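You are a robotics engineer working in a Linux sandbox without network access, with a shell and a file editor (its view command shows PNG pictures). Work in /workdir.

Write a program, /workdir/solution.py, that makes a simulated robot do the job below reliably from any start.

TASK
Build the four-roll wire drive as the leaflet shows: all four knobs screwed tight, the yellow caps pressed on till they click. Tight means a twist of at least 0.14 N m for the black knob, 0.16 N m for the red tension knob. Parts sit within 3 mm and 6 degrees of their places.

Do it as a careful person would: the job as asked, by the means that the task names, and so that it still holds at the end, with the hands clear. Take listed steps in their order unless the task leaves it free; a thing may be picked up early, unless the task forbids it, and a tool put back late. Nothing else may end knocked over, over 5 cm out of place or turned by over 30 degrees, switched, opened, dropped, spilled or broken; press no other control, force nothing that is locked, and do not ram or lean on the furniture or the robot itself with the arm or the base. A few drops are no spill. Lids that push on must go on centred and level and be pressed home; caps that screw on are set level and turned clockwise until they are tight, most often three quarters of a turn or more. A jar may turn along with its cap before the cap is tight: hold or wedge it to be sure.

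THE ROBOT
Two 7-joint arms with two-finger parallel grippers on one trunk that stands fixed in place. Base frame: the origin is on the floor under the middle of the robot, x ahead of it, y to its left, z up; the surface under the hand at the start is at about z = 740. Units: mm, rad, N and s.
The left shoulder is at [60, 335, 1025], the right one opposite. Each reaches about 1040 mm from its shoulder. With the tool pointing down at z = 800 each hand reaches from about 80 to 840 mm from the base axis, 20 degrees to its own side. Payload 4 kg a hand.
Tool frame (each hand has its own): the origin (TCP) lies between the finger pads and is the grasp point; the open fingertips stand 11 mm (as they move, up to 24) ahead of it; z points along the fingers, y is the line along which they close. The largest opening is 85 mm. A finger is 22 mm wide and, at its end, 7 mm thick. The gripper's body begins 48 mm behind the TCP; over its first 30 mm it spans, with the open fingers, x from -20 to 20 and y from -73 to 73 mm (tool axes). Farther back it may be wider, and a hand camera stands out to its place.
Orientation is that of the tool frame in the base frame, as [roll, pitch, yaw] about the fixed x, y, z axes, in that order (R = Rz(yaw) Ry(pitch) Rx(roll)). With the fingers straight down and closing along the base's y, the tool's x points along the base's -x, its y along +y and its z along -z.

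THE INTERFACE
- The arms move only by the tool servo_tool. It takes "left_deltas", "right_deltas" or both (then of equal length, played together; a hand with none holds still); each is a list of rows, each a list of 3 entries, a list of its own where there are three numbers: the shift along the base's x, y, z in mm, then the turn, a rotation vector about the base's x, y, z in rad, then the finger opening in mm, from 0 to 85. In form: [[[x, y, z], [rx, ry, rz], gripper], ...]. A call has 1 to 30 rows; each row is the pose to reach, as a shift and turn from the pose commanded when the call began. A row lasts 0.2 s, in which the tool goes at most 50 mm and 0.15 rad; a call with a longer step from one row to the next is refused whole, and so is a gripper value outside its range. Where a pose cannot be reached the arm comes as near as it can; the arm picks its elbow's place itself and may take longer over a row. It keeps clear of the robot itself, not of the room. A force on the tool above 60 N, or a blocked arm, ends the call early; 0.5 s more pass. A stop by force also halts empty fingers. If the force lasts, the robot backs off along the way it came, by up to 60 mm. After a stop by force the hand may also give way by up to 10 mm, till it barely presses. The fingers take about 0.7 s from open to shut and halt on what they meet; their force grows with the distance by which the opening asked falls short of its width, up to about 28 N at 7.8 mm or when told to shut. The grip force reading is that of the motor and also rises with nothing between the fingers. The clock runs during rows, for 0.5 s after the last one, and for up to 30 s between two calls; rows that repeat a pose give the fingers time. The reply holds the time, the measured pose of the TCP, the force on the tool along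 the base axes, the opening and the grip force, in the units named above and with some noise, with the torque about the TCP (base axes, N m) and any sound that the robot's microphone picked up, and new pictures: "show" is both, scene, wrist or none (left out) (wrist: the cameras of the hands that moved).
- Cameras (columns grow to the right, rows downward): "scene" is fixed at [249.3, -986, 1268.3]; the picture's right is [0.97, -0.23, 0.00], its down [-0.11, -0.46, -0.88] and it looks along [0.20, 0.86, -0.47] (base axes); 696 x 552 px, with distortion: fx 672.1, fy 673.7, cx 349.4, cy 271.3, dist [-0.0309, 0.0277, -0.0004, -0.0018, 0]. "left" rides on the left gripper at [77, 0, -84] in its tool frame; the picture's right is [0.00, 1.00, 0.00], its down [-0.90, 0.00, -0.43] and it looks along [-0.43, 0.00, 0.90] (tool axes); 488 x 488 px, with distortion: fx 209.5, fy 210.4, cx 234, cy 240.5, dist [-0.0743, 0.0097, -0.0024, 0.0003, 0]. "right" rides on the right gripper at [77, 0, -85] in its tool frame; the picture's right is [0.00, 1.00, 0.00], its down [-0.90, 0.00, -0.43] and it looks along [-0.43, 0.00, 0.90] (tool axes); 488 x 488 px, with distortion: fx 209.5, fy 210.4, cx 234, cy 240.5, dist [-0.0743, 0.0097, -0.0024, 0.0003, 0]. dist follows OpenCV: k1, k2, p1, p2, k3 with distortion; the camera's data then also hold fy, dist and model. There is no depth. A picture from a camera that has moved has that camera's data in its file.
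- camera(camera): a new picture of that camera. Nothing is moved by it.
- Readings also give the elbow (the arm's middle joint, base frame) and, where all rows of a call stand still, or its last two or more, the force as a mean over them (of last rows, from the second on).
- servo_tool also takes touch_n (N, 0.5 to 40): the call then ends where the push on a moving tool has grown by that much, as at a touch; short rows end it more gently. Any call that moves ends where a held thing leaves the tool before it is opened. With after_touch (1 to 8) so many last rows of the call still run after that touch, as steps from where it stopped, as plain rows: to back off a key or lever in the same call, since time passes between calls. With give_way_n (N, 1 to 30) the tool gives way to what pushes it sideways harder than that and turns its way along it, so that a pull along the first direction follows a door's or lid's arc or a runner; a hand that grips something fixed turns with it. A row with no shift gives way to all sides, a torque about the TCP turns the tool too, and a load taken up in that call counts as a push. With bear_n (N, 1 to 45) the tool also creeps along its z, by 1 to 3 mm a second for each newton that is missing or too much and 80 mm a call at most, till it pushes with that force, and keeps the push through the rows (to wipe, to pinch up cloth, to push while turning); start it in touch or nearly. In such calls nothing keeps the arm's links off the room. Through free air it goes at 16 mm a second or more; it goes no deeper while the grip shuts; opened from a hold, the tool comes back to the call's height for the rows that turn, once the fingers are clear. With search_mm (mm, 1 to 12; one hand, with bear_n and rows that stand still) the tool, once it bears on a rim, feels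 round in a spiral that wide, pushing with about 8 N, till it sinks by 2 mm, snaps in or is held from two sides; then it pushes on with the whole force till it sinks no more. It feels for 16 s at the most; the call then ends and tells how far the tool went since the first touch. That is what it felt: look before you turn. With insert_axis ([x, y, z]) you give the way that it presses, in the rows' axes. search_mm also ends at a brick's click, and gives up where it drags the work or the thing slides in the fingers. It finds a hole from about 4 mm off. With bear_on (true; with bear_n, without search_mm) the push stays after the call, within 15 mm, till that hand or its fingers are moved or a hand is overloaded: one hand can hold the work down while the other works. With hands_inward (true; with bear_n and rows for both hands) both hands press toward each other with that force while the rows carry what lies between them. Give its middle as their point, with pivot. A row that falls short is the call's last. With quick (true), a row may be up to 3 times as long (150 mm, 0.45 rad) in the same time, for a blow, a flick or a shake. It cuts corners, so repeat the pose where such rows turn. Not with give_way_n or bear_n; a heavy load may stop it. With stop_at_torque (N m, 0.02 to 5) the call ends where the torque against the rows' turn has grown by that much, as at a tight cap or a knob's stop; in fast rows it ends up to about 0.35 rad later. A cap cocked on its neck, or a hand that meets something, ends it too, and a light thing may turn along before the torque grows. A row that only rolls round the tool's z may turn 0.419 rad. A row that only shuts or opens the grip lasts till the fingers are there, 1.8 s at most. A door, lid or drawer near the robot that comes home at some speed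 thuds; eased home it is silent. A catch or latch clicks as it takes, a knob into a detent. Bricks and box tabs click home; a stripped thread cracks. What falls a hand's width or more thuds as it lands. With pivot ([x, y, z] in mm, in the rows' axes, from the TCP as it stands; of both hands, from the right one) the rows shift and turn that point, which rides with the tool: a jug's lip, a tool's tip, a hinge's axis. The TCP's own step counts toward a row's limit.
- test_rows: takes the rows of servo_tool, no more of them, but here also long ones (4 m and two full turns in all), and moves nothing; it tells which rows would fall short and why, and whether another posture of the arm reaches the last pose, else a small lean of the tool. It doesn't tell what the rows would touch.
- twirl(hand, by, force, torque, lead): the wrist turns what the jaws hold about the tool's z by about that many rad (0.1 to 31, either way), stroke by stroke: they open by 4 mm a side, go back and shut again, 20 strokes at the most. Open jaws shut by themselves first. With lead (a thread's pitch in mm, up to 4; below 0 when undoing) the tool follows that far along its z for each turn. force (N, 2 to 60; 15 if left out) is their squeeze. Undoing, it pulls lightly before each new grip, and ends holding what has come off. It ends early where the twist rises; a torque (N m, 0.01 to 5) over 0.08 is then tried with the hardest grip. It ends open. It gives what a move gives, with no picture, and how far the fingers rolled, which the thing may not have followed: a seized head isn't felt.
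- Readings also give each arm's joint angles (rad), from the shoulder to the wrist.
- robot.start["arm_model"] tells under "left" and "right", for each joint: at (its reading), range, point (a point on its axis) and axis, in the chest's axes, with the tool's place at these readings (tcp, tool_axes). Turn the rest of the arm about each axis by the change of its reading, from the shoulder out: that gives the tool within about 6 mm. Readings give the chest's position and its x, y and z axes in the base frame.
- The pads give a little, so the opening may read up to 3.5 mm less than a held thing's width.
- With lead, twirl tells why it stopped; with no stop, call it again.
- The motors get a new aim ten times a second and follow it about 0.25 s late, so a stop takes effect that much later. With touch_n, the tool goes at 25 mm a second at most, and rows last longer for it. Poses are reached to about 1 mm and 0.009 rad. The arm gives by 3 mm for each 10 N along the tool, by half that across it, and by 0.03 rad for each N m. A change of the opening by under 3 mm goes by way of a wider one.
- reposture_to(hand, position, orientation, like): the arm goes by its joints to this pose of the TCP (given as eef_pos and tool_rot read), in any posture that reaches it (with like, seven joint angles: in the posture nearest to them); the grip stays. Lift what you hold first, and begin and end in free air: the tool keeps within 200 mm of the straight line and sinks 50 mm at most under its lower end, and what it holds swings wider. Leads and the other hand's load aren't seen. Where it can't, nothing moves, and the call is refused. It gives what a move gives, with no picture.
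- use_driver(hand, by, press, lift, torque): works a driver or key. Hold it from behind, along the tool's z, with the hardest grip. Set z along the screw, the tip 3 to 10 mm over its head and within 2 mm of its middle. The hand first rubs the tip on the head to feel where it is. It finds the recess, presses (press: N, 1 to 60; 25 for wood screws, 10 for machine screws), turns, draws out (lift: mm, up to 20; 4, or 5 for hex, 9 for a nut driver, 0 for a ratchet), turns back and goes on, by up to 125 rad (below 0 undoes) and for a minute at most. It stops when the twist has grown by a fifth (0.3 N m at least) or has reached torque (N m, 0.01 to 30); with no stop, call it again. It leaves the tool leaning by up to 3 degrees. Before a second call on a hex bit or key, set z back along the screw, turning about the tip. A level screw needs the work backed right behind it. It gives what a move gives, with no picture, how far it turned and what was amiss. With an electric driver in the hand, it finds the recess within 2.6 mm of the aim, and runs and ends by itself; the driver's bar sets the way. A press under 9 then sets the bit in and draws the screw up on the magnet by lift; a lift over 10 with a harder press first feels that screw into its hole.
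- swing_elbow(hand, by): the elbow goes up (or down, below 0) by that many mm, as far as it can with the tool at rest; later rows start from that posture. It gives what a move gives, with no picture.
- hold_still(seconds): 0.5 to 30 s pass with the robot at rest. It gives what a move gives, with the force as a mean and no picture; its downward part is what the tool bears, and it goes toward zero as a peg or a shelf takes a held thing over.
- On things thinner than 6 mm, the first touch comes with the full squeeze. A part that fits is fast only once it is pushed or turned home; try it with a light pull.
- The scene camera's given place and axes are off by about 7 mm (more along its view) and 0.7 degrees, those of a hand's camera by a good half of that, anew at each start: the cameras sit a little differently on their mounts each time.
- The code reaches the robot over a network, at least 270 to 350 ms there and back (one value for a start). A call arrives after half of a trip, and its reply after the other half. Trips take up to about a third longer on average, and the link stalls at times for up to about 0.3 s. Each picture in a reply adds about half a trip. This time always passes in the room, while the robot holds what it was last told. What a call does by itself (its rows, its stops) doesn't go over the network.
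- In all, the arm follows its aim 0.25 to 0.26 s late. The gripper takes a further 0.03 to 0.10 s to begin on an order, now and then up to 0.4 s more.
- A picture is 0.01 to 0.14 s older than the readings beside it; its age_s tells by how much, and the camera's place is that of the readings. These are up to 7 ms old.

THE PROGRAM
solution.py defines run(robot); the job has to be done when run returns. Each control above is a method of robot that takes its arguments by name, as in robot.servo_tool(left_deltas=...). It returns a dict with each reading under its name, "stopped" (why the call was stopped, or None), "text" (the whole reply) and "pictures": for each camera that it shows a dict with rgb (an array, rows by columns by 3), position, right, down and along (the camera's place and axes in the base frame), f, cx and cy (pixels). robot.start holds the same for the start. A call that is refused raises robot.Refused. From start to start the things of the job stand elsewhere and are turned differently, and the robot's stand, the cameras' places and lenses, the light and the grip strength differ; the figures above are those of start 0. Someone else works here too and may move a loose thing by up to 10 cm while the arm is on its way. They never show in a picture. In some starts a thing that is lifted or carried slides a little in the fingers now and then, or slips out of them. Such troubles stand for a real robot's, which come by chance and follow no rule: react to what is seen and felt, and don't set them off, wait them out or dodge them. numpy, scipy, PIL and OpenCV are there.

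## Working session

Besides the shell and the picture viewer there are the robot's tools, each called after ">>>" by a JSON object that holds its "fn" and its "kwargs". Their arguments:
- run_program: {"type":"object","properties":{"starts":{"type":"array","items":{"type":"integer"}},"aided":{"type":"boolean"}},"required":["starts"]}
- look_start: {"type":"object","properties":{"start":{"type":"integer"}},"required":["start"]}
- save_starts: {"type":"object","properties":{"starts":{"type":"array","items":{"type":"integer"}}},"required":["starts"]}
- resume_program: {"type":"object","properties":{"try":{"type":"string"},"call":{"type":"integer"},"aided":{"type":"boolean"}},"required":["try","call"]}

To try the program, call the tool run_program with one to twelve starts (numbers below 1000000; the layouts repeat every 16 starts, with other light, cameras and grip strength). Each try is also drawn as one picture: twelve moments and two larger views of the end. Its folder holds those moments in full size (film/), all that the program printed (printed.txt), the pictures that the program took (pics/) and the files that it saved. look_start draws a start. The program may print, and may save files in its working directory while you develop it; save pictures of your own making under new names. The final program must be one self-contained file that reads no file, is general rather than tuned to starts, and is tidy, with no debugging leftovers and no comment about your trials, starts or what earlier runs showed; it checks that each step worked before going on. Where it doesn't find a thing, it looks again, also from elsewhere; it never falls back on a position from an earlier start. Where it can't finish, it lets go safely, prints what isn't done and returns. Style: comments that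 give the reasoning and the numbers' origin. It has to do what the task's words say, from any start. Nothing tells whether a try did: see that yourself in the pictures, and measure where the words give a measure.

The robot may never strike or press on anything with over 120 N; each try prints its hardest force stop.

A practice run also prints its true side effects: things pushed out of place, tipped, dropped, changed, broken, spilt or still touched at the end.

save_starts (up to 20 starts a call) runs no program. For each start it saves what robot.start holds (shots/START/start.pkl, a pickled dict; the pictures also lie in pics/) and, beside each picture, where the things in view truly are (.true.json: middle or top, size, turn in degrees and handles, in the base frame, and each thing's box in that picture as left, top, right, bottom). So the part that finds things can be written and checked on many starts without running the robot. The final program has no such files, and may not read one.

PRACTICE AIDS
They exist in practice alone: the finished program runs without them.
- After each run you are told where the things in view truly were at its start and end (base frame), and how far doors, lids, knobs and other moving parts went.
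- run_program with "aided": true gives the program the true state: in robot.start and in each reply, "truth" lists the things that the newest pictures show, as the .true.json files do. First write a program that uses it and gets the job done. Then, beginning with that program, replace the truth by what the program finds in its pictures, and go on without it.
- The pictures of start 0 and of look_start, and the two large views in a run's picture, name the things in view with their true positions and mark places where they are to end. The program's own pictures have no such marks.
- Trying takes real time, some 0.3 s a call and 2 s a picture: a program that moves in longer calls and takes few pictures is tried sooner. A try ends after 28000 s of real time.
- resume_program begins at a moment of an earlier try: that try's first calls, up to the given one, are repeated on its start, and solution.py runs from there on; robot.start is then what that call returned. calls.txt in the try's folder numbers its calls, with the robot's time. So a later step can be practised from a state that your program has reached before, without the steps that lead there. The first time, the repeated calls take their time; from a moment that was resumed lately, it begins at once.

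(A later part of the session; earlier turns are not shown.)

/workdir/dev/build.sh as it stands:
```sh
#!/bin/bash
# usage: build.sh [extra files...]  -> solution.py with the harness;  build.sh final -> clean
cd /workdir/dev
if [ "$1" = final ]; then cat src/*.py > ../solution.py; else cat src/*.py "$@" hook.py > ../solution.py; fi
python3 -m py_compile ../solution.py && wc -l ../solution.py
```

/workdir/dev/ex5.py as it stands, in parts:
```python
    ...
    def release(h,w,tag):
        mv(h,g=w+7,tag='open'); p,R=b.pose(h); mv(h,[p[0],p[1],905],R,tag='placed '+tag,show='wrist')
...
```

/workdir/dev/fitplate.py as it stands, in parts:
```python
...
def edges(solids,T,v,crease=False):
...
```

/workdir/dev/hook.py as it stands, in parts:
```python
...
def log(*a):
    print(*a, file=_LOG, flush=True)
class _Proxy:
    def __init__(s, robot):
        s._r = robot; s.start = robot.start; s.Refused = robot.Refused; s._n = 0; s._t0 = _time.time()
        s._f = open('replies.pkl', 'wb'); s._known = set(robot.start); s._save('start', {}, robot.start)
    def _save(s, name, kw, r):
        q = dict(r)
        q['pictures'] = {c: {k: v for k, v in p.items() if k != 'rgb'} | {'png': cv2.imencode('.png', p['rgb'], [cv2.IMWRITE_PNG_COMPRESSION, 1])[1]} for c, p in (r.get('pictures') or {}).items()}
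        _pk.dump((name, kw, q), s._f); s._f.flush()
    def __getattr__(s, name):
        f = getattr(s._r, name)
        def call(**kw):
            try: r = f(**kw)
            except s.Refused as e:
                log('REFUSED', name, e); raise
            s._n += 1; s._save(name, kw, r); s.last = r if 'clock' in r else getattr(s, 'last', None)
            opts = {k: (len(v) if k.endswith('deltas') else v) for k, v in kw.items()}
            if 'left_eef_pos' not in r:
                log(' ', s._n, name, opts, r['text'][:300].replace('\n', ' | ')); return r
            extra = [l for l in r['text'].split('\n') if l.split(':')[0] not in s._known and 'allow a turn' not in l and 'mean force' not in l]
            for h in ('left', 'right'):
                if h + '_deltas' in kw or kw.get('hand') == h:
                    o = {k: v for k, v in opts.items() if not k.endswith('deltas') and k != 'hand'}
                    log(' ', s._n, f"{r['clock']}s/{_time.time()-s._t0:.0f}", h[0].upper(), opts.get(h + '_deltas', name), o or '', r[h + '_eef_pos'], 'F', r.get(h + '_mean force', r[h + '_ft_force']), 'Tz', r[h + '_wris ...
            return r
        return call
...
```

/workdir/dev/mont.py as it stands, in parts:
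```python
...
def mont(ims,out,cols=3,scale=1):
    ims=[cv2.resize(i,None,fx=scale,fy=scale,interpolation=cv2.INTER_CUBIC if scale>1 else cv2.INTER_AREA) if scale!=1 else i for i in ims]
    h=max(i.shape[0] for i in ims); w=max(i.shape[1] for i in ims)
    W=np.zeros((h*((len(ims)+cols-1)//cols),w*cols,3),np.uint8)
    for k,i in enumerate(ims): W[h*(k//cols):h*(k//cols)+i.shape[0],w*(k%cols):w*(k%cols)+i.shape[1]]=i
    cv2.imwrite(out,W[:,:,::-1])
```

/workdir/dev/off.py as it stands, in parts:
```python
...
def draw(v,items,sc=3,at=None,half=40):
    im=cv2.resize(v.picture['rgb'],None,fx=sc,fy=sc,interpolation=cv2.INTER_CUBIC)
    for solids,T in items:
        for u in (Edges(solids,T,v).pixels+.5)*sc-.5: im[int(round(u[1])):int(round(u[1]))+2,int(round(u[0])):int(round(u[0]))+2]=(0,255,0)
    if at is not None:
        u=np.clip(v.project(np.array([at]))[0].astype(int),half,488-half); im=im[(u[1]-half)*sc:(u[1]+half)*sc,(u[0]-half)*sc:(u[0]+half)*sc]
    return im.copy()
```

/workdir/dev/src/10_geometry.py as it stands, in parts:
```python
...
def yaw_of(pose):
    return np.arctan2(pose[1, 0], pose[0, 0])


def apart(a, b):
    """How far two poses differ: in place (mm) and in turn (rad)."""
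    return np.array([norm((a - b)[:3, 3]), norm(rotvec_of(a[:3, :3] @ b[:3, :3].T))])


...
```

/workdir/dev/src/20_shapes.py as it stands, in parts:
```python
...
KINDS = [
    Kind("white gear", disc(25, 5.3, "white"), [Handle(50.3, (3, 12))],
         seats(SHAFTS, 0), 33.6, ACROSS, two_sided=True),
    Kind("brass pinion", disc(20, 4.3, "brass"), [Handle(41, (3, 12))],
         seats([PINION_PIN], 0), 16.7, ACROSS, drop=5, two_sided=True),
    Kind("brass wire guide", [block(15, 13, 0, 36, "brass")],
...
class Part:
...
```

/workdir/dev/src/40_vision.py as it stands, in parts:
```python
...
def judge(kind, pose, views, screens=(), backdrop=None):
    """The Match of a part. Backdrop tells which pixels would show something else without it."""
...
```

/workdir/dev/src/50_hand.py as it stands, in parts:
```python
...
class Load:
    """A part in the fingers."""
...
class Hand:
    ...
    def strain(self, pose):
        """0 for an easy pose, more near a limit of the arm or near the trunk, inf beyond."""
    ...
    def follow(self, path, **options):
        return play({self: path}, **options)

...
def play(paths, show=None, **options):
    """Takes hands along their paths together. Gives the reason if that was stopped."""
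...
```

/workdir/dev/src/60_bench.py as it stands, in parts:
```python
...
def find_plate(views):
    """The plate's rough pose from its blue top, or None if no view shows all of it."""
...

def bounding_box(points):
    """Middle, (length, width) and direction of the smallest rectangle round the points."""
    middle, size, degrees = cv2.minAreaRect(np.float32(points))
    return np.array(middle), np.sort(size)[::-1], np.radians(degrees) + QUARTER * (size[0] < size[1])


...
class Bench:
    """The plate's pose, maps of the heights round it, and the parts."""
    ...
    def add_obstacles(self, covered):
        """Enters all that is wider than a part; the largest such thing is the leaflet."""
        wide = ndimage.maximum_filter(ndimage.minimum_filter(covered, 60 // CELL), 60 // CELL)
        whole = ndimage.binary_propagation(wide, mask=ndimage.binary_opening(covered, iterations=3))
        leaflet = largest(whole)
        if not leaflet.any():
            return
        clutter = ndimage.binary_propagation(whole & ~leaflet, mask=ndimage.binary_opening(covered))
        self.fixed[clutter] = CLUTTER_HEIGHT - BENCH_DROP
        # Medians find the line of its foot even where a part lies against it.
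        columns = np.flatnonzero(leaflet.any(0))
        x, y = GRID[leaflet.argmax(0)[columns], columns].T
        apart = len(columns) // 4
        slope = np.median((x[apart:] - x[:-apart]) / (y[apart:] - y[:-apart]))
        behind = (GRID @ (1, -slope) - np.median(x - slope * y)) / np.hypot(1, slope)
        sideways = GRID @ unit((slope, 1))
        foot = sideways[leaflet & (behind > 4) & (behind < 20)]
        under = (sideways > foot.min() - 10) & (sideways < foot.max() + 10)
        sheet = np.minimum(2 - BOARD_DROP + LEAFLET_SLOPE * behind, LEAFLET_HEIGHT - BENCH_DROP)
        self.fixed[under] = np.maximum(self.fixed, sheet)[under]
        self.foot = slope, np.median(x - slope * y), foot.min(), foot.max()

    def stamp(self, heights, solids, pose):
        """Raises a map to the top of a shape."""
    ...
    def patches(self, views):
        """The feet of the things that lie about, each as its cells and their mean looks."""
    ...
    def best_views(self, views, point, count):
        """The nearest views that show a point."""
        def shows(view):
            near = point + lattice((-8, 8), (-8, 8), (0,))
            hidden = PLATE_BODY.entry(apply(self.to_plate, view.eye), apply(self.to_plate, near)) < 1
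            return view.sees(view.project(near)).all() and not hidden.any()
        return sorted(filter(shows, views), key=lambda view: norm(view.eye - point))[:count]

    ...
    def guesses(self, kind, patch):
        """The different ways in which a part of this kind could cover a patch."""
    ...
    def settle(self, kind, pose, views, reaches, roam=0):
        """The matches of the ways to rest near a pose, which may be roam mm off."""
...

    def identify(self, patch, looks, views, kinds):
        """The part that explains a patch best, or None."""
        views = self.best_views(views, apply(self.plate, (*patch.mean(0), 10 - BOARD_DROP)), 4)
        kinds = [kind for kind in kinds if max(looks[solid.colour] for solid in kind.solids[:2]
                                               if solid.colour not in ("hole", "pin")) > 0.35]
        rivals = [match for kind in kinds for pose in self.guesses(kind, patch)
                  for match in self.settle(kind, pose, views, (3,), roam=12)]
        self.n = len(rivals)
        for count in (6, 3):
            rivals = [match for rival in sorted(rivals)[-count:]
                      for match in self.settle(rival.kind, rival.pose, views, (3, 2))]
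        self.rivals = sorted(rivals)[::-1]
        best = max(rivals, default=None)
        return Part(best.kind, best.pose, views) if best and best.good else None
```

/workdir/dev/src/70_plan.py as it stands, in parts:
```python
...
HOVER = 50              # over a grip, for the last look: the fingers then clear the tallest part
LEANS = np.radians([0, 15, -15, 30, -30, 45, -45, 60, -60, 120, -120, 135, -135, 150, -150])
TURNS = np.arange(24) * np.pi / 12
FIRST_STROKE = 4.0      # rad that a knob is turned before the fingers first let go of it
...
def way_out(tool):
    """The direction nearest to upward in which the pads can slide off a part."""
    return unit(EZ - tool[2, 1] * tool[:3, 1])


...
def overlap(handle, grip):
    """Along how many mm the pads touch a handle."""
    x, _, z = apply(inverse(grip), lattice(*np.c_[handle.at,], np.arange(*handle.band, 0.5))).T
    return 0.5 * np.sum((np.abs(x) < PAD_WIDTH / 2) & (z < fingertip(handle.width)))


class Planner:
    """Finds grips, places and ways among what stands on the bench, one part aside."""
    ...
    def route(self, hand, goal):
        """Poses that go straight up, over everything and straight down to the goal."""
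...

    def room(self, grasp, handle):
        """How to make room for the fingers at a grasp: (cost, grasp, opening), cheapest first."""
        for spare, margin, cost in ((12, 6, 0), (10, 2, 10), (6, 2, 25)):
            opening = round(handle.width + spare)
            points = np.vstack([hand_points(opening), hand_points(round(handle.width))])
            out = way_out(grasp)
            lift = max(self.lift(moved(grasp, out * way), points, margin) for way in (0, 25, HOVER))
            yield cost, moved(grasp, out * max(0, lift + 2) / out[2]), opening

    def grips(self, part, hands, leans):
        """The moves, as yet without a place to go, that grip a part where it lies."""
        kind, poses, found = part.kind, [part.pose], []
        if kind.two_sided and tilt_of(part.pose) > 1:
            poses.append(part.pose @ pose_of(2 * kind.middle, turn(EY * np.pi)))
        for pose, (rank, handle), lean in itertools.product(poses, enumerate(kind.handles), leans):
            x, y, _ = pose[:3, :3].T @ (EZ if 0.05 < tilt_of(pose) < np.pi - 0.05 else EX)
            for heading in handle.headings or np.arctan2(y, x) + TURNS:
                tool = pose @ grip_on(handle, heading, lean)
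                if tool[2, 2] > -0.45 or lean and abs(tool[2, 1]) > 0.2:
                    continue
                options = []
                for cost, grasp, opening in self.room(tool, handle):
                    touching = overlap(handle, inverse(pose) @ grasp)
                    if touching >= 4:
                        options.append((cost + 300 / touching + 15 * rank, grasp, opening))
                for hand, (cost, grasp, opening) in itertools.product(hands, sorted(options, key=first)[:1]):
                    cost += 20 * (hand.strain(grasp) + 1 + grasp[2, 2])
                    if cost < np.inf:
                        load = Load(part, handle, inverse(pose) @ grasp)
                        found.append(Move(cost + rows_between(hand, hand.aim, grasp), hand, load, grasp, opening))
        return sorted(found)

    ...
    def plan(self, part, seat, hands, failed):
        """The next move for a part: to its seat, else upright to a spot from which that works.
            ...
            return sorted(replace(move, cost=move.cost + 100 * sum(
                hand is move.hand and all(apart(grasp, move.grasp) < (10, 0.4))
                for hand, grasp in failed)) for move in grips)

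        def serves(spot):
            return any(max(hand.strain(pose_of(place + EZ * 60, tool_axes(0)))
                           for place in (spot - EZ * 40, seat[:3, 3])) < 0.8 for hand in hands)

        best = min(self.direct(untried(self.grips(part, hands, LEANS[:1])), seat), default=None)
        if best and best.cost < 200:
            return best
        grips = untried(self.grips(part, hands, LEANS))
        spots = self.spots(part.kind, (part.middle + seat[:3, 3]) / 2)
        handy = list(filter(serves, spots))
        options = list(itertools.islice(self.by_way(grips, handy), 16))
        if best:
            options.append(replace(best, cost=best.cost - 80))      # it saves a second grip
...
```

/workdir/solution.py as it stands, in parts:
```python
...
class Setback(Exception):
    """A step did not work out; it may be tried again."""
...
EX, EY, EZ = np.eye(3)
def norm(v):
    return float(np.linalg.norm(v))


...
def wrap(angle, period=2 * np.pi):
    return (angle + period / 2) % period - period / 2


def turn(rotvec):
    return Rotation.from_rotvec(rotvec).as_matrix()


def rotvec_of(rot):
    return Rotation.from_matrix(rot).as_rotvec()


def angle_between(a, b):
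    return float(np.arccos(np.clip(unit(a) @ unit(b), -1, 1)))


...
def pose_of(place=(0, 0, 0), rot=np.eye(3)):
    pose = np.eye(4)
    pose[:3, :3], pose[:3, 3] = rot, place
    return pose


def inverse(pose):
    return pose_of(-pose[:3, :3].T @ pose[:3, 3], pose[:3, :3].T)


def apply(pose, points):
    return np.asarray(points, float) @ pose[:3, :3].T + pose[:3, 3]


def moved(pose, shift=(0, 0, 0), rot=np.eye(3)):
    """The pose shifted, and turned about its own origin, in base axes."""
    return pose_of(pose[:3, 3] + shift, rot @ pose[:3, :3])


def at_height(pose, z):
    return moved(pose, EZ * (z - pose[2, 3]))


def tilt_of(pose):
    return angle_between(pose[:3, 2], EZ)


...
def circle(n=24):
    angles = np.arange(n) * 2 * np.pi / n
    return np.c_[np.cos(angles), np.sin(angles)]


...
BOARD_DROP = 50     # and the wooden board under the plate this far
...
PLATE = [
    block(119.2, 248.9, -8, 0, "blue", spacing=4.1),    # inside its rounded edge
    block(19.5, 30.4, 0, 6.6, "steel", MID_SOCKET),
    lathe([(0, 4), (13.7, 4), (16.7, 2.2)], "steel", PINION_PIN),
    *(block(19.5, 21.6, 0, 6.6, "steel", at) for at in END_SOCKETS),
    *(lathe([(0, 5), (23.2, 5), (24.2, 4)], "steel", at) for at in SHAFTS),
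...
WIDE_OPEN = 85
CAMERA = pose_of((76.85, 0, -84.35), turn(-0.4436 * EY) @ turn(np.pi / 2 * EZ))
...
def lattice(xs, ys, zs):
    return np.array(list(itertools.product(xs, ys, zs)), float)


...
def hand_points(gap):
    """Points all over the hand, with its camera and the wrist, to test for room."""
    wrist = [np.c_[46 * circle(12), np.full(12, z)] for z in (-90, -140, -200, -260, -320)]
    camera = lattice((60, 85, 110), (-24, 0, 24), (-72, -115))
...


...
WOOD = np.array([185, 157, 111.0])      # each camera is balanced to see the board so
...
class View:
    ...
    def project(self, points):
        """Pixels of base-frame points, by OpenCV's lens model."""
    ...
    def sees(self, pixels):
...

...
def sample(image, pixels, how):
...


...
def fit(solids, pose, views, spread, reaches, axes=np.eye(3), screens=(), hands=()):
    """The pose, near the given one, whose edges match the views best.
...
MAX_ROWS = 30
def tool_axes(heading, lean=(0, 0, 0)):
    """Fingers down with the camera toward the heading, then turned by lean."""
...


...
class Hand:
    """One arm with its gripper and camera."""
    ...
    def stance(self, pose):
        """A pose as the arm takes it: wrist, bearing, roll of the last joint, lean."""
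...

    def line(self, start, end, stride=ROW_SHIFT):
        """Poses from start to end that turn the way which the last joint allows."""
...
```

View /workdir/pics/a.png

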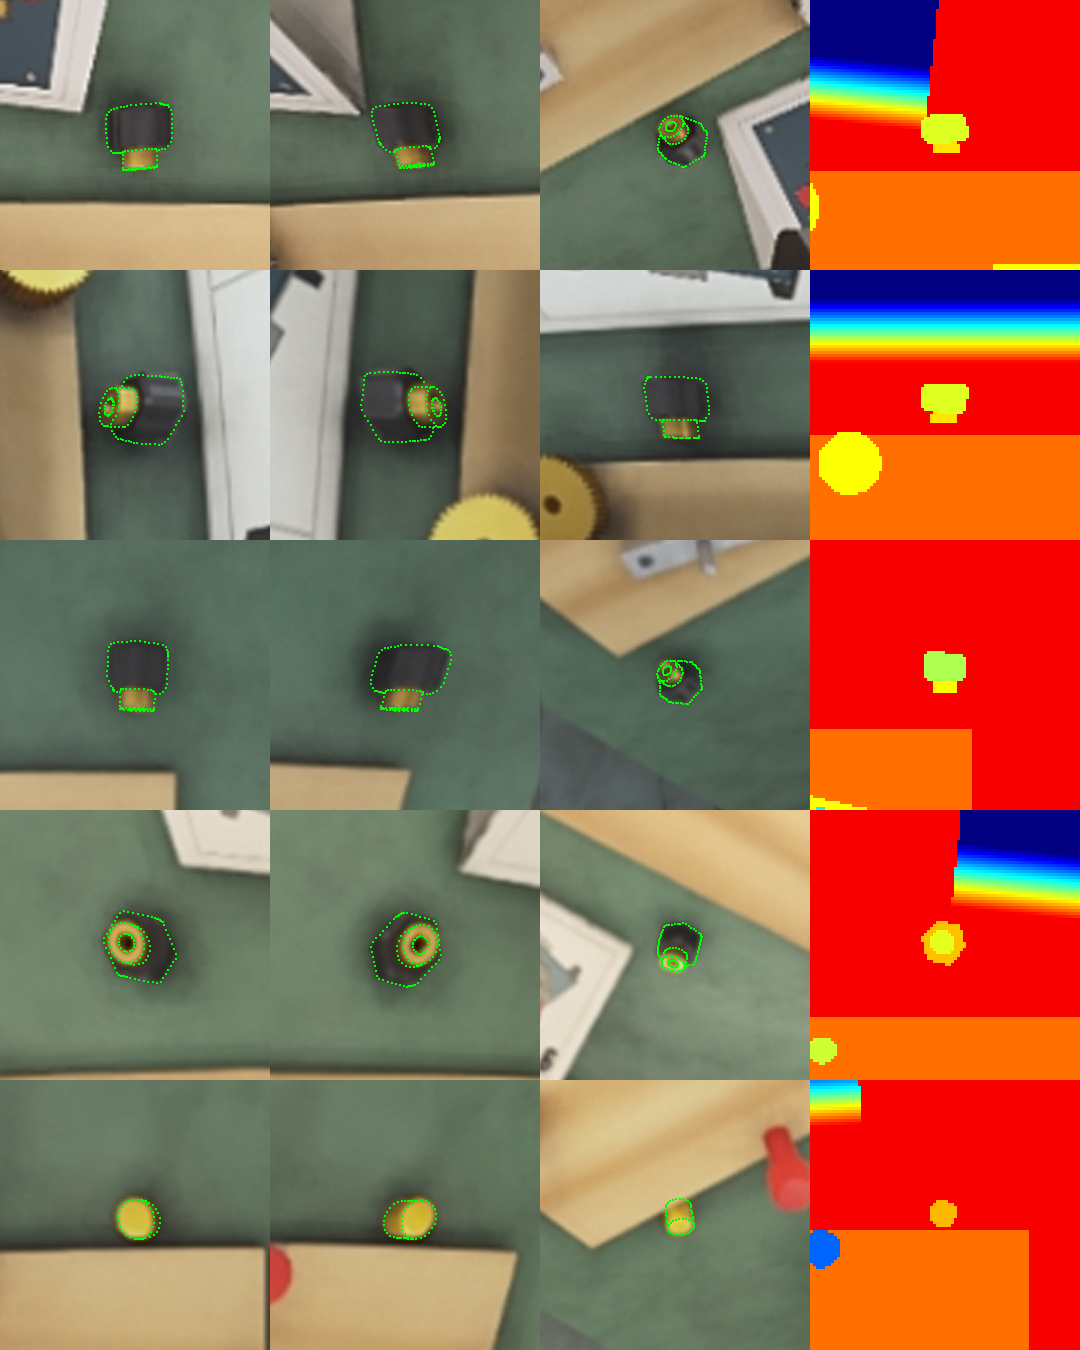

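```bash
cd /workdir/dev; python3 - <<'E'
s=open('src/70_plan.py').read()
s=s.replace('LEANS = np.radians([0, 15, -15, 30, -30, 45, -45, 60, -60, 120, -120, 135, -135, 150, -150])\n','')
s=s.replace('LEANS[:1]','TURNS[:1]').replace('LEANS','TURNS')
a=s.index('    def room('); b=s.index('    def grips(')
s=s[:a]+'''    def room(self, pose, handle, tool):
        """The best way to make room for the fingers near a tool pose: (cost, grasp, opening).

        They may open less, pass closer, stand to one side or stay higher up.
        """
        best, out = (np.inf, tool, 0), way_out(tool)
        for cost, spare, margin, aside in ((0, 12, 6, 0), (10, 10, 2, 0), (20, 10, 2, 4),
                                           (20, 10, 2, -4), (25, 6, 2, 0)):
            opening = round(handle.width + spare)
            points = np.vstack([hand_points(opening), hand_points(round(handle.width))])
            grasp = tool @ pose_of(EX * aside)
            lift = 2 + max(self.lift(moved(grasp, out * way), points, margin) for way in (0, 25, HOVER))
            grasp = moved(grasp, out * max(lift, 0) / out[2])
            touching = overlap(handle, inverse(pose) @ grasp)
            if touching >= 4:
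                best = min(best, (cost + 300 / touching, grasp, opening), key=first)
            if not 0 < lift < 40:
                break
        return best

'''+s[b:]
a=s.index('                options = []\n'); b=s.index('                    if cost < np.inf:\n                        load')
s=s[:a]+'''                risk, grasp, opening = self.room(pose, handle, tool)
                for hand in hands:
                    cost = risk + 15 * rank + 20 * (hand.strain(grasp) + 1 + grasp[2, 2])
'''+s[b:]
s=s.replace("            if not 0 < lift < 40:\n","            if lift <= 0:\n")
open('src/70_plan.py','w').write(s)

s=open('src/60_bench.py').read()
s=s.replace("foot.min(), foot.max()\n\n    def stamp","foot.min(), foot.max()  # DEV\n\n    def stamp")
a=s.index('    def identify(')
s=s[:a]+'''    def identify(self, patch, views, kinds):
        """The part that explains a patch best, or None."""
        rivals = [match for kind in kinds for pose in self.guesses(kind, patch)
                  for match in self.settle(kind, pose, views, (3,), roam=12)]
        for count in (6, 3):
            rivals = [match for rival in sorted(rivals)[-count:]
                      for match in self.settle(rival.kind, rival.pose, views, (3, 2))]
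        self.rivals = sorted(rivals)[::-1]  # DEV
        if not rivals:
            return None
        best = max(rivals)
        if len(views) > 1:      # then its height and tilt can be told, should it lean on something
            pose = fit(best.kind.solids, best.pose, views, (5, 5, 5, 0.3, 0.3, 0.3),
                       (6, 5, 4, 3, 2, 2), screens=self.screens)
            free = judge(best.kind, pose, views, self.screens, self.backdrop)
            self.free = free  # DEV
            if free.merit > best.merit and free.edges > best.edges + 0.1:
                best = free
        self.best = best  # DEV
        return Part(best.kind, best.pose, views) if best.good else None

    def take_stock(self, views):
        """Finds the loose parts anew."""
        wanted = [kind for kind in KINDS
                  if sum(part.kind is kind for part in self.fitted) < len(kind.seats)]
        self.loose = []
        for patch, looks in self.patches(views):
            kinds = [kind for kind in wanted if any(
                looks[solid.colour] > 0.35 for solid in kind.solids if solid.colour not in ("hole", "pin"))]
            middle = apply(self.plate, (*patch.mean(0), 10 - BOARD_DROP))
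            part = self.identify(patch, self.best_views(views, middle, 4), kinds)
            if part and all(norm(part.middle - other.middle) > 10 for other in self.loose):
                self.loose.append(part)

    def review(self, part, view):
        """Measures a loose part again in a close view. False if it is no longer there."""
        patch = apply(self.to_plate @ part.pose, part.kind.points)[:, :2]
        found = self.identify(patch, [view], [part.kind])
        if found and part.views and norm(found.middle - part.middle) < 6:
            found = self.identify(patch, [view] + part.views[:3], [part.kind]) or found
        if found:
            part.pose, part.views = found.pose, found.views
        return bool(found)


'''
open('src/60_bench.py','w').write(s)
E
cat > src/80_job.py <<'E'
# ------------------------------------------------------------------ the job

# Where the left camera looks from, counted from the plate's middle: place, heading and lean.
# The right one mirrors it. Slanted views from several sides fix the cameras' mounts.
CALIBRATION = [((-120, 190, 200), -2.6, (0, -0.35, 0)), ((0, 130, 190), -1.57, (-0.5, 0, 0))]
SURVEY = [((x, y, 260), 0, (0, 0, 0)) for x, y in ((-70, 150), (140, 150), (140, 380), (-70, 380))]
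PARKED = (300, 600, 1000)   # the left hand's place while the right one works
MAX_SETBACKS = 8            # for one part


class Builder:
    """Carries out the steps and checks each."""

    def __init__(self, robot):
        self.hands = [Hand(robot, name) for name in ("left", "right")]
        self.bench = None

    def tour(self, middle, stops):
        """The views of both hands from a list of stops."""
        views = []
        for eye, heading, lean in stops:
            paths = {}
            for hand in self.hands:
                mirror = np.array([1, hand.side, 1])
                rot = tool_axes(hand.side * heading, hand.side * mirror * lean)
                goal = pose_of(middle + mirror * eye - rot @ CAMERA[:3, 3], rot)
                hand.opening = WIDE_OPEN
                path = Planner(self.bench).route(hand, goal) if self.bench else hand.line(hand.aim, goal)
                paths[hand] = path + [goal]
            check(play(paths, show="wrist"))
            views += [hand.view for hand in self.hands]
        return views

    def find_work(self):
        """Finds the plate, calibrates both cameras on it and finds the parts."""
        views = [hand.view for hand in self.hands]
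        plate = find_plate(views)
        if plate is None:
            plate = find_plate(self.tour(np.array([450, 0, 900]), SURVEY))
        if plate is None:
            raise Setback("the base plate is not in sight")
        views += self.tour(plate[:3, 3], CALIBRATION + SURVEY)
        self.bench = Bench(calibrate(self.hands, plate, views), views[2:])
        self.bench.take_stock(views[2:])
        self.searches = 0

    def search(self):
        """Looks over the whole bench again, each time from other places."""
        shift = 40 * np.append(circle(5)[self.searches % 5], 0)
        self.searches += 1
        self.bench.take_stock(self.tour(self.bench.plate[:3, 3] + shift - 30 * EX, SURVEY))
        log('stock', [(p.kind.name, p.middle.round().tolist(), round(tilt_of(p.pose), 2)) for p in self.bench.loose])  # DEV

    def parking(self, hand):
        goal = pose_of(np.multiply(PARKED, (1, hand.side, 1)), tool_axes(0))
        return {} if norm((goal - hand.aim)[:3, 3]) < 10 else {hand: Planner(self.bench).route(hand, goal)}

    def travel(self, hand, goal, **options):
        """Takes a hand to a goal, while the other one gets out of its way."""
        paths = self.parking(next(other for other in self.hands if other is not hand))
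        path = Planner(self.bench).route(hand, goal) + [goal]
        head_start = max((max(len(other) - len(path), 4) for other in paths.values()), default=0)
        check(play({**paths, hand: [hand.aim] * head_start + path}, **options))
        if any(apart(hand.pose, goal) > (3, 0.03)):
            check(hand.move(goal, **options))
        if any(apart(hand.pose, goal) > (5, 0.05)):
            raise Setback("the arm fell short")

    def pick(self, part, seat, failed):
        """Looks at a part from close by and grips it. Gives the move."""
        move = Planner(self.bench, part).plan(part, seat, self.hands, failed)
        for _ in range(4):
            hand = move.hand
            hand.opening = move.opening
            log('plan', hand.name, round(move.cost), move.direct, 'part', part.middle.round(1), round(tilt_of(part.pose), 2), 'to', move.release[:3, 3].round(), np.round(hand.stance(move.grasp), 2), np.round(hand.stance(move.release), 2))  # DEV
            failed.append((hand, move.grasp))       # until it has worked
            self.travel(hand, move.hover, show="wrist")
            failed.pop()
            if not self.bench.review(part, hand.view):
                self.bench.loose.remove(part)
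                raise Setback("it is no longer where it was seen")
            log('seen', part.middle.round(1), round(tilt_of(part.pose), 2), 'score %.2f %.2f' % (self.bench.best.colour, self.bench.best.edges), truth_near(part.middle))  # DEV
            move = Planner(self.bench, part).plan(part, seat, self.hands, failed)
            if move.hand is hand and all(apart(move.hover, hand.aim) < (12, 0.6)):
                break
        else:
            raise Setback("the views of it do not agree")
        failed.append((hand, move.grasp))
        hand.opening = move.opening
        if any(apart(move.hover, hand.aim) > (3, 0.05)):
            check(hand.move(move.hover))
        check(hand.move(move.grasp, 10, touch_n=12))
        hand.opening = 0
        check(hand.follow([hand.aim]))
        handle = move.load.handle
        if abs(hand.gap - handle.width) > 3:
            self.bench.loose.remove(part)
            raise Setback("the fingers did not close on it as they should")
        failed.pop()
        grip = move.load.grip
        x, _, z = apply(inverse(move.grasp), hand.pose[:3, 3])      # the pads centre it along y
        hand.load = Load(part, handle, grip @ pose_of((x, 0, z)))
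        self.bench.loose.remove(part)
        return move

    def carry(self, move, height):
        """Takes the part to a height over its place and sees how it sits in the fingers.

        Gives the tool's pose at which the part is in that place.
        """
        hand, load = move.hand, move.hand.load
        kind, target = load.part.kind, move.release @ inverse(move.load.grip)
        self.travel(hand, moved(target @ load.grip, EZ * height), show="wrist")
        if hand.gap < load.handle.width - 4:
            raise Setback("it slipped out of the fingers")
        view = hand.view
        expected = view.tool @ inverse(load.grip)
        spin = 0.01 if load.handle.headings else 0.3
        pose = fit(kind.solids, expected, [view], (2, 0.2, 0.3, 0.005, 0.03, spin), (5, 3, 2, 2), view.tool[:3, :3])
        log('held', apply(inverse(view.tool), apply(pose, kind.middle)).round(1) - apply(inverse(load.grip), kind.middle).round(1), (view.tool[:3, :3].T @ rotvec_of(pose[:3, :3] @ expected[:3, :3].T)).round(3), '%.2f' % judge(kind, pose, [view]).edges, apply(pose, kind.middle).round(1), truth_near(apply(pose, kind.middle)))  # DEV
        note('held', kind=KINDS.index(kind), grip=load.grip, handle=kind.handles.index(load.handle))  # DEV
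        load.grip = inverse(pose) @ view.tool
        if not kind.period:
            target = target @ pose_of(rot=turn(EZ * yaw_of(inverse(expected) @ pose)))
        return target @ load.grip

    def let_go(self, hand):
        """Opens the fingers, draws them off the part and takes a picture. Gives the part."""
        load, hand.load = hand.load, None
        load.part.pose = hand.pose @ inverse(load.grip)
        hand.opening = hand.gap + 8
        away = moved(hand.aim, way_out(hand.aim) * 40)
        hand.follow([hand.aim] + hand.line(hand.aim, away, 25) + [away], show="wrist")
        return load.part

    def set_down(self, move):
        """Puts the held part on the board."""
        hand = move.hand
        goal = self.carry(move, 15)
        hand.follow(hand.line(hand.aim, moved(goal, EZ * 8)) + hand.line(moved(goal, EZ * 8), goal, 3), touch_n=4)
        part = self.let_go(hand)
        part.views = []
        if self.bench.review(part, hand.view):
            self.bench.loose.append(part)
        log('down', part.middle.round(1), round(tilt_of(part.pose), 2), truth_near(part.middle))  # DEV

    def insert(self, hand, goal, slack):
        """Lowers the held part onto its pin, to within slack of the goal."""
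        def left():
            return (hand.pose - goal)[2, 3]

        above = moved(goal, EZ * (hand.load.part.kind.entry + 3))
        path = hand.line(hand.aim, at_height(goal, min(above[2, 3], hand.aim[2, 3])))
        for _ in range(5):
            before = left()
            hand.follow(path + hand.line(path[-1], at_height(path[-1], goal[2, 3] - 1), 4), touch_n=7)
            if left() > slack and left() > before - 1.5:    # it stands on a rim: feel for the hole
                hand.follow([hand.aim] * 3, bear_n=9, search_mm=5)
            log('left', left().round(1))  # DEV
            if hand.gap < hand.load.handle.width - 4:
                raise Setback("it slipped out of the fingers")
            if left() <= slack:
                return
            path = [hand.aim]
        raise Setback("it does not go onto its seat")

    def assemble(self, move, seat):
        hand, kind = move.hand, move.load.part.kind
        goal = self.carry(move, kind.entry + 8)
        self.insert(hand, moved(goal, EZ * (6 if kind.twist else kind.drop)), 2.5)
        if kind.clicks and "snap" not in hand.reply["text"]:
            hand.follow([hand.aim] * 5, bear_n=15)
        if kind.twist:
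            self.screw(hand, seat)
        part = self.let_go(hand)
        part.pose = seat @ pose_of(rot=turn(EZ * yaw_of(inverse(seat) @ part.pose) * (not kind.period)))
        note('placed', kind=KINDS.index(kind), pose=part.pose)  # DEV
        log('placed', part.middle.round(1), truth_near(part.middle))  # DEV
        self.bench.fitted.append(part)

    def screw(self, hand, seat):
        load = hand.load
        axis = (hand.aim @ inverse(load.grip))[:3, 3]
        hand.follow([pose_of(axis, turn(-EZ * angle)) @ moved(hand.aim, -axis)
                     for angle in np.linspace(0, FIRST_STROKE, MAX_ROWS)], bear_n=6)

    def recover(self):
        """Brings the hands into free air, empty."""
        for hand in self.hands:
            if hand.load and hand.gap < hand.load.handle.width - 4:
                hand.load = None
            if hand.load:
                raise RuntimeError("holding")
            hand.opening = max(hand.opening, min(hand.gap + 8, WIDE_OPEN))
            if hand.aim[2, 3] < self.bench.plate[2, 3] + 100:
                hand.follow([hand.aim] + hand.line(hand.aim, moved(hand.aim, way_out(hand.aim) * HOVER), 25))

    def install(self, kind, seat):
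        """Fits a part of this kind on a seat."""
        failed, setbacks = [], 0
        for _ in range(3 * MAX_SETBACKS):
            log('=====', kind.name, seat[:3, 3].round(1))  # DEV
            try:
                parts = [part for part in self.bench.loose if part.kind is kind]
                if len(parts) + sum(part.kind is kind for part in self.bench.fitted) < len(kind.seats):
                    self.search()
                    parts = [part for part in self.bench.loose if part.kind is kind]
                if not parts:
                    raise Setback("none is in sight")
                move = self.pick(max(parts, key=lambda part: part.middle[1]), seat, failed)
                if move.direct:
                    return self.assemble(move, seat)
                self.set_down(move)
            except Setback as setback:
                print(f"{kind.name}: {setback}")
                log('SETBACK', setback)  # DEV
                self.recover()
                setbacks += 1
                if setbacks == MAX_SETBACKS or 'sight' in str(setback):
                    break
        log('GAVE UP', kind.name)  # DEV


def check(stopped):
    if stopped:
        raise Setback(stopped)


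def run(robot):
    builder = Builder(robot)
    builder.find_work()
    note('bench', plate=builder.bench.plate, cams=[(h.mount, h.gain) for h in builder.hands], loose=[(KINDS.index(p.kind), p.pose) for p in builder.bench.loose])  # DEV
    for kind in KINDS:
        for seat in kind.seats:
            builder.install(kind, builder.bench.plate @ seat)
    for hand in builder.hands:
        if builder.parking(hand):
            play(builder.parking(hand))
E
python3 - <<'E'
s=open('/workdir/dev/src/60_bench.py').read()
s=s.replace('''def bounding_box(''','''def calibrate(hands, plate, views):
    """Sets each camera's white balance and mount, and gives the plate's exact pose."""
    wood = apply(plate, lattice(np.arange(-170, 120, 20), np.r_[-350:-170:20, 190:370:20], (-BOARD_DROP,)))
    for hand in hands:
        colours = [sample(view.picture["rgb"], pixels)[view.sees(pixels)]
                   for view in views if view.hand is hand for pixels in [view.project(wood)]]
        hand.gain = WOOD / np.median(np.vstack(colours[-len(SURVEY):]), 0)
    near = [view for view in views if abs(view.eye[1] - plate[1, 3]) < 350]
    for solids, reaches in ((PLATE[:1], (14, 10, 7)), (PLATE, (5, 3, 2, 2))):
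        plate = fit(solids, plate, near, (20, 20, 20, 0, 0, 0.1), reaches, hands=hands)
    return moved(plate, EZ * 0.4)       # its rounded edge makes it look that much lower


def bounding_box(''')
open('/workdir/dev/src/60_bench.py','w').write(s)
s=open('/workdir/dev/hook.py').read()
s=s.replace("class _Proxy:","""def note(tag, **k):
    _pk.dump(('note', tag, dict(k, pictures={})), PROXY._f); PROXY._f.flush()
def truth_near(p):
    T = [t for t in (PROXY.last.get('truth') or []) if 'centre' in t]
    if not T: return ''
    t = min(T, key=lambda t: norm(np.array(t['centre']) - p))
    return 'TRUE %s d=%s tilt %s yaw %s' % (t['name'].split()[-1], (np.array(t['centre']) - p).round(1), t.get('tilt'), t.get('yaw'))
np.set_printoptions(suppress=True, linewidth=200)
class _Proxy:""")
s=s.replace("extra or '')","extra or '', r['stopped'] if r['stopped'] and not any(r['stopped'] in e for e in extra) else '')")
open('/workdir/dev/hook.py','w').write(s)
s=open('/workdir/dev/build.sh').read()
s=s.replace("then cat src/*.py > ../solution.py","then cat src/*.py | grep -v '# DEV$' > ../solution.py")
open('/workdir/dev/build.sh','w').write(s)
E
cat > t_det.py <<'E'
from off import *
crops=[]
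for run in sys.argv[1:]:
    hands,views,truth=load(run); views=views[:14]
    truth=list({(t['name'],tuple(t['centre'])):t for v in views[2:] for t in v.truth or []}.values())
    t=time.time(); P=calibrate(hands,find_plate(views[:2]),views); t1=time.time(); B=Bench(P,views[2:]); t2=time.time()
    print('==',run,P[:3,3],'%.4f'%yaw_of(P),'foot',np.array(B.foot))
    errs=[]; ident=B.identify
    def spy(p,vs,kinds):
        B.free=None; part=ident(p,vs,kinds)
        if part is None:
            print('  none',p.mean(0),len(p),len(vs),[(r.kind.name,round(r.merit),r.colour.round(2),r.edges.round(2)) for r in B.rivals[:1]])
            if B.rivals: crops.extend(draw(v,[(B.best.kind.solids,B.best.pose)],3,B.best.pose[:3,3],30) for v in (vs*3)[:3])
            return
        b=B.best
        tr=min(truth,key=lambda t:norm(t['centre']-part.middle),default=dict(centre=np.zeros(3),yaw=0)); e=part.middle-tr['centre']
        other=next((r for r in B.rivals if r.kind is not part.kind or (angle_between(r.pose[:3,2],part.pose[:3,2])>.7) or (part.kind.name=='pressure arm' and r.pose[:3,0]@part.pose[:3,0]<0)),None)
        ey=np.degrees(wrap(yaw_of(part.pose)-np.radians(tr['yaw']),part.kind.period)) if part.kind.period else 0
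        known=norm(e)<20; tl=np.degrees(tilt_of(part.pose))
        bad=known and (norm(e)>1.6 or abs(ey)>4 or abs(tl-tr['tilt'])>3 or tr['name'].split()[-1]!=part.kind.name.split()[-1] or tr['name'][:5]!=part.kind.name[:5]) or b.colour<0.6 or b.edges<0.42 or (other and other.merit>0.98*b.merit) or (not known and tl>0.1) or b is B.free
        if known: errs.append(e)
        if bad:
            print(f"  {part.kind.name:20s}",part.middle.round(),(tr['name'],e.round(1),'tilt',tr['tilt'],'dyaw',round(ey)) if known else '-','tilt %.0f'%tl,'sc %.0f %.2f %.2f'%(B.rivals[0].merit,B.rivals[0].colour,B.rivals[0].edges),B.free and 'free %.0f %.2f tilt %.0f'%(B.free.merit,B.free.edges,np.degrees(tilt_of(B.free.pose))),'next',other and (other.kind.name,round(other.merit),round(np.degrees(tilt_of(other.pose)))),len(part.views))
            crops.extend(draw(v,[(part.kind.solids,part.pose)],3,part.middle,30) for v in (part.views*3)[:3])
        return part
    B.identify=spy; B.take_stock(views[2:])
    print('  counts',[sum(p.kind is k for p in B.loose)-len(k.seats) for k in KINDS],'err',np.mean(errs,0),np.std(errs,0),'t %.1f %.1f %.1f'%(t1-t,t2-t1,time.time()-t2))
if crops: mont(crops[:90],f'../pics/b{sys.argv[1][-1]}.png',9)
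E
python3 t_det.py 007_start{0,1,2,3,4,5} > o1.txt 2>&1 & python3 t_det.py 007_start{6,7,8,9,10,11} > o2.txt 2>&1; wait; cat o1.txt o2.txt;  python3 t_plan.py 4 5 11 1 | grep -v "^==" | cut -c1-220
```

```text
== 007_start0 [485.02 -59.52 799.93] 0.0005 foot [  -0.12  179.75 -280.57  148.59]
  counts [0, 0, 0, 0, 0, 0, 0, 0, 0, 0] err [ 0.18  0.62 -0.09] [0.33 0.33 0.18] t 1.8 1.2 8.1
== 007_start1 [ 535.47 -109.5   799.93] 0.0011 foot [  -0.04  200.3  -276.33  152.41]
  white gear           [655. 325. 748.] ('white gear', array([ 0.4, -1.6,  2.5]), 'tilt', 0, 'dyaw', 0) tilt 4 sc 1913 0.88 0.44 free 2068 0.58 tilt 4 next ('grooved drive roll', 1329, 0) 2
  counts [0, 0, 0, 0, 0, 0, 0, 0, 0, 0] err [0.7  0.19 0.11] [0.21 0.58 0.61] t 1.3 0.9 7.9
== 007_start2 [585.73  40.74 799.92] 0.0009 foot [  -0.06  201.66 -132.69  294.1 ]
  white gear           [445. 158. 756.] ('white gear', array([ 1. , -0.2, -0.1]), 'tilt', 0, 'dyaw', 0) tilt 0 sc 1982 0.94 0.40 free 2046 0.45 tilt 5 next ('grooved drive roll', 1095, 0) 4
  pressure arm         [ 706. -345.  767.] ('pressure arm', array([ 1.6,  0.6, -0.1]), 'tilt', 0, 'dyaw', 0) tilt 0 sc 2423 0.90 0.77 free 2477 0.81 tilt 2 next ('pressure arm', 2237, 0) 3
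  counts [0, 0, 0, 0, 0, 0, 0, 0, 0, 0] err [ 1.01  0.64 -0.08] [0.34 0.31 0.01] t 1.4 1.1 8.1
== 007_start3 [ 534.58 -159.21  800.17] 0.0010 foot [  -0.09  191.93 -280.65  145.42]
  counts [0, 0, 0, 0, 0, 0, 0, 0, 0, 0] err [-0.31  0.47  0.14] [0.33 0.27 0.13] t 1.6 1.2 7.9
== 007_start4 [584.45  39.66 800.04] -0.0009 foot [   0.11  190.84 -163.31  263.39]
  white gear           [581. 342. 758.] ('white gear', array([-0.8, -1.4,  1.8]), 'tilt', 0, 'dyaw', 0) tilt 5 sc 1873 0.92 0.43 free 1969 0.54 tilt 5 next ('grooved drive roll', 1150, 0) 4
  none [ 153. -205.] 28 4 [('yellow axle cap', -35, np.float64(0.27), np.float64(0.48))]
  counts [0, 0, 0, 0, 0, 0, 0, 0, 0, 0] err [-0.19 -0.42  0.23] [0.4  0.49 0.5 ] t 1.4 1.0 8.5
== 007_start5 [435.08  -9.01 800.18] 0.0006 foot [   0.  192. -278.  148.]
  grooved drive roll   [ 407. -431.  746.] ('grooved drive roll', array([0.7, 1.5, 0.2]), 'tilt', 0, 'dyaw', 0) tilt 0 sc 1242 0.84 0.76 free 1249 0.77 tilt 1 next ('white wire guide', 669, 90) 4
  white gear           [575. 262. 755.] ('white gear', array([-0.5,  0.7,  1.4]), 'tilt', 21, 'dyaw', 0) tilt 21 sc 1683 0.96 0.55 free 1735 0.59 tilt 17 next None 3
  counts [0, 0, 0, 0, 0, 0, 0, 0, 0, 0] err [0.28 0.96 0.28] [0.31 0.27 0.37] t 1.2 1.0 9.0
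== 007_start6 [434.75  -9.3  800.14] 0.0016 foot [  -0.06  200.89 -140.01  284.78]
  black knob           [ 586. -258.  752.] ('black knob', array([-1.3,  1. ,  0.1]), 'tilt', 0, 'dyaw', 0) tilt 0 sc 477 0.83 0.50 free 457 0.53 tilt 12 next None 3
  counts [0, 0, 0, 0, 0, 0, 0, 0, 0, 0] err [-0.06  0.5   0.15] [0.47 0.24 0.05] t 1.8 1.2 7.7
== 007_start7 [435.34  39.71 800.04] -0.0009 foot [   0.03  173.86 -185.75  242.82]
  counts [0, 0, 0, 0, 0, 0, 0, 0, 0, 0] err [ 0.66 -0.29  0.09] [0.29 0.33 0.14] t 1.5 1.0 8.5
== 007_start8 [ 434.7  -160.01  800.07] -0.0001 foot [   0.05  175.56 -249.81  176.86]
  black pressure roll  [ 589. -518.  745.] ('black pressure roll', array([-0.8, -0.4, -0.8]), 'tilt', 0, 'dyaw', 0) tilt 0 sc 820 0.81 0.39 free 1008 0.72 tilt 0 next ('black knob', 515, 0) 3
  counts [0, 0, 0, 0, 0, 0, 0, 0, 0, 0] err [-0.28  0.05  0.01] [0.29 0.23 0.21] t 1.6 1.2 8.0
== 007_start9 [534.54 -10.12 800.  ] -0.0001 foot [   0.02  216.56 -237.82  188.3 ]
  counts [0, 0, 0, 0, 0, 0, 0, 0, 0, 0] err [-0.31 -0.35  0.  ] [0.31 0.18 0.  ] t 1.5 1.3 9.2
== 007_start10 [435.19  39.56 799.37] -0.0003 foot [  -0.02  185.06 -287.91  138.39]
  pressure arm         [414. 448. 756.] ('pressure arm', array([ 1.3, -7.7, -2.6]), 'tilt', 32, 'dyaw', 0) tilt 0 sc 2051 0.83 0.36 free 2262 0.44 tilt 30 next ('pressure arm', 1997, 0) 4
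  counts [0, 0, 0, 0, 0, 0, 0, 0, 0, 0] err [ 0.39 -0.92 -0.75] [0.26 1.77 0.48] t 1.3 1.0 8.4
== 007_start11 [ 484.9  -109.3   799.98] 0.0007 foot [   0.02  200.11 -250.25  173.94]
  none [-203.88 -180.26] 204 4 [('red tension knob', 49, np.float64(0.59), np.float64(0.25))]
  white gear           [ 359. -540.  747.] ('white gear', array([0.9, 1. , 1.3]), 'tilt', 0, 'dyaw', 0) tilt 4 sc 1985 0.95 0.50 free 2061 0.61 tilt 4 next ('grooved drive roll', 1055, 0) 4
  counts [0, 0, 0, 0, 0, 0, 0, 0, 0, -1] err [-0.01  0.73  0.11] [0.38 0.26 0.32] t 1.5 0.7 6.9
  black knob           [771. 298. 752.] tilt 180 left cost 70 w 26.7 39 ov 12.0 lean 60 30 [616.96  -1.32   1.08  -2.31] [689.84   0.33   1.61  -0.64] [630. 230. 778.] 2.3s
  black knob           [625. 240. 764.] tilt 90 left cost 81 w 26.7 39 ov 14.0 lean 45 45 [461.43  -1.41   0.76  -2.54] [655.79  -0.6    1.53   0.73] [601. 221. 779.] 0.3s
  black knob           [595. 210. 762.] tilt 0 left cost 31 w 26.7 39 ov 13.5 lean 0 0 [552.67  -0.     0.84   1.27] [588.04   0.     1.05   2.  ]  0.0s
  FAIL black knob [ 746.18 -165.24  752.53] 89.99993299048711
l47 r58 l71 l40 r24 r33 l44 r46 l43 r43 r90 r59 l46 r56 l70 l81 l31 l36 r35 T 3.2
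  black pressure roll  [ 325. -364.  756.] tilt 0 right cost 55 w 39.3 51 ov 7.0 lean 15 15 [341.26   0.24   0.57  -0.3 ] [347.82   0.32   0.57  -0.42] [ 329. -231.  777.] 0.3s
  black pressure roll  [ 325. -229.  756.] tilt 0 left cost 47 w 39.3 51 ov 8.5 lean 0 0 [623.54   0.     1.01   0.61] [573.14   0.     0.98   0.76]  0.1s
  FAIL black knob [592.91 -25.51 752.63] 89.99945375177118
l58 l46 l47 l23 l38 l36 l51 r62 r61 r62 l56 r55 l47 l38 l39 l32 l34 r42 T 1.1
  white gear           [286. 194. 755.] tilt 20 right cost 71 w 50.3 62 ov 7.0 lean 5 15 [564.42  -0.11   0.82  -1.29] [586.1    0.23   1.07  -0.76] [349. 121. 775.] 0.2s
  white gear           [345. 121. 756.] tilt 0 right cost 46 w 50.3 62 ov 9.0 lean 0 0 [537.91  -0.     0.78  -1.79] [505.25  -0.     0.81  -2.14]  0.1s
  black knob           [ 658. -482.  754.] tilt 90 right cost 33 w 26.7 39 ov 14.0 lean 0 0 [623.85   0.     1.01   0.2 ] [504.63  -0.     0.72  -0.46] [ 559. -362.  781.] 0.2s
  black knob           [ 555. -359.  764.] tilt 90 right cost 74 w 26.7 39 ov 14.0 lean 30 60 [650.77   0.17   1.54  -0.3 ] [562.62   0.91   1.36   2.63] [ 555. -314.  775.] 0.1s
  black knob           [ 555. -299.  762.] tilt 0 right cost 36 w 26.7 39 ov 13.5 lean 0 0 [500.83   0.     0.72   1.5 ] [473.02   0.     0.82   2.  ]  0.0s
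  red tension knob     [ 294. -288.  773.] tilt 0 left cost 29 w 22.8 35 ov 16.0 lean 0 0 [668.98  -0.     1.2    2.26] [618.21  -0.     1.04   2.13] [ 345. -209.  804.] 0.4s
  red tension knob     [ 345. -209.  773.] tilt 0 right cost 32 w 22.8 35 ov 16.0 lean 0 0 [322.66  -0.     0.41   1.69] [494.23  -0.     0.87   2.  ]  0.0s
r71 r46 r63 r40 r42 r52 r37 r62 r66 l73 r71 l46 r45 l42 r49 l41 r33 r74 r36 l30 l29 r32 T 1.7
l54 r46 l44 r33 r40 r39 r54 r69 r54 r52 r49 r55 r38 r68 r40 r32 r29 r32 T 0.7
```

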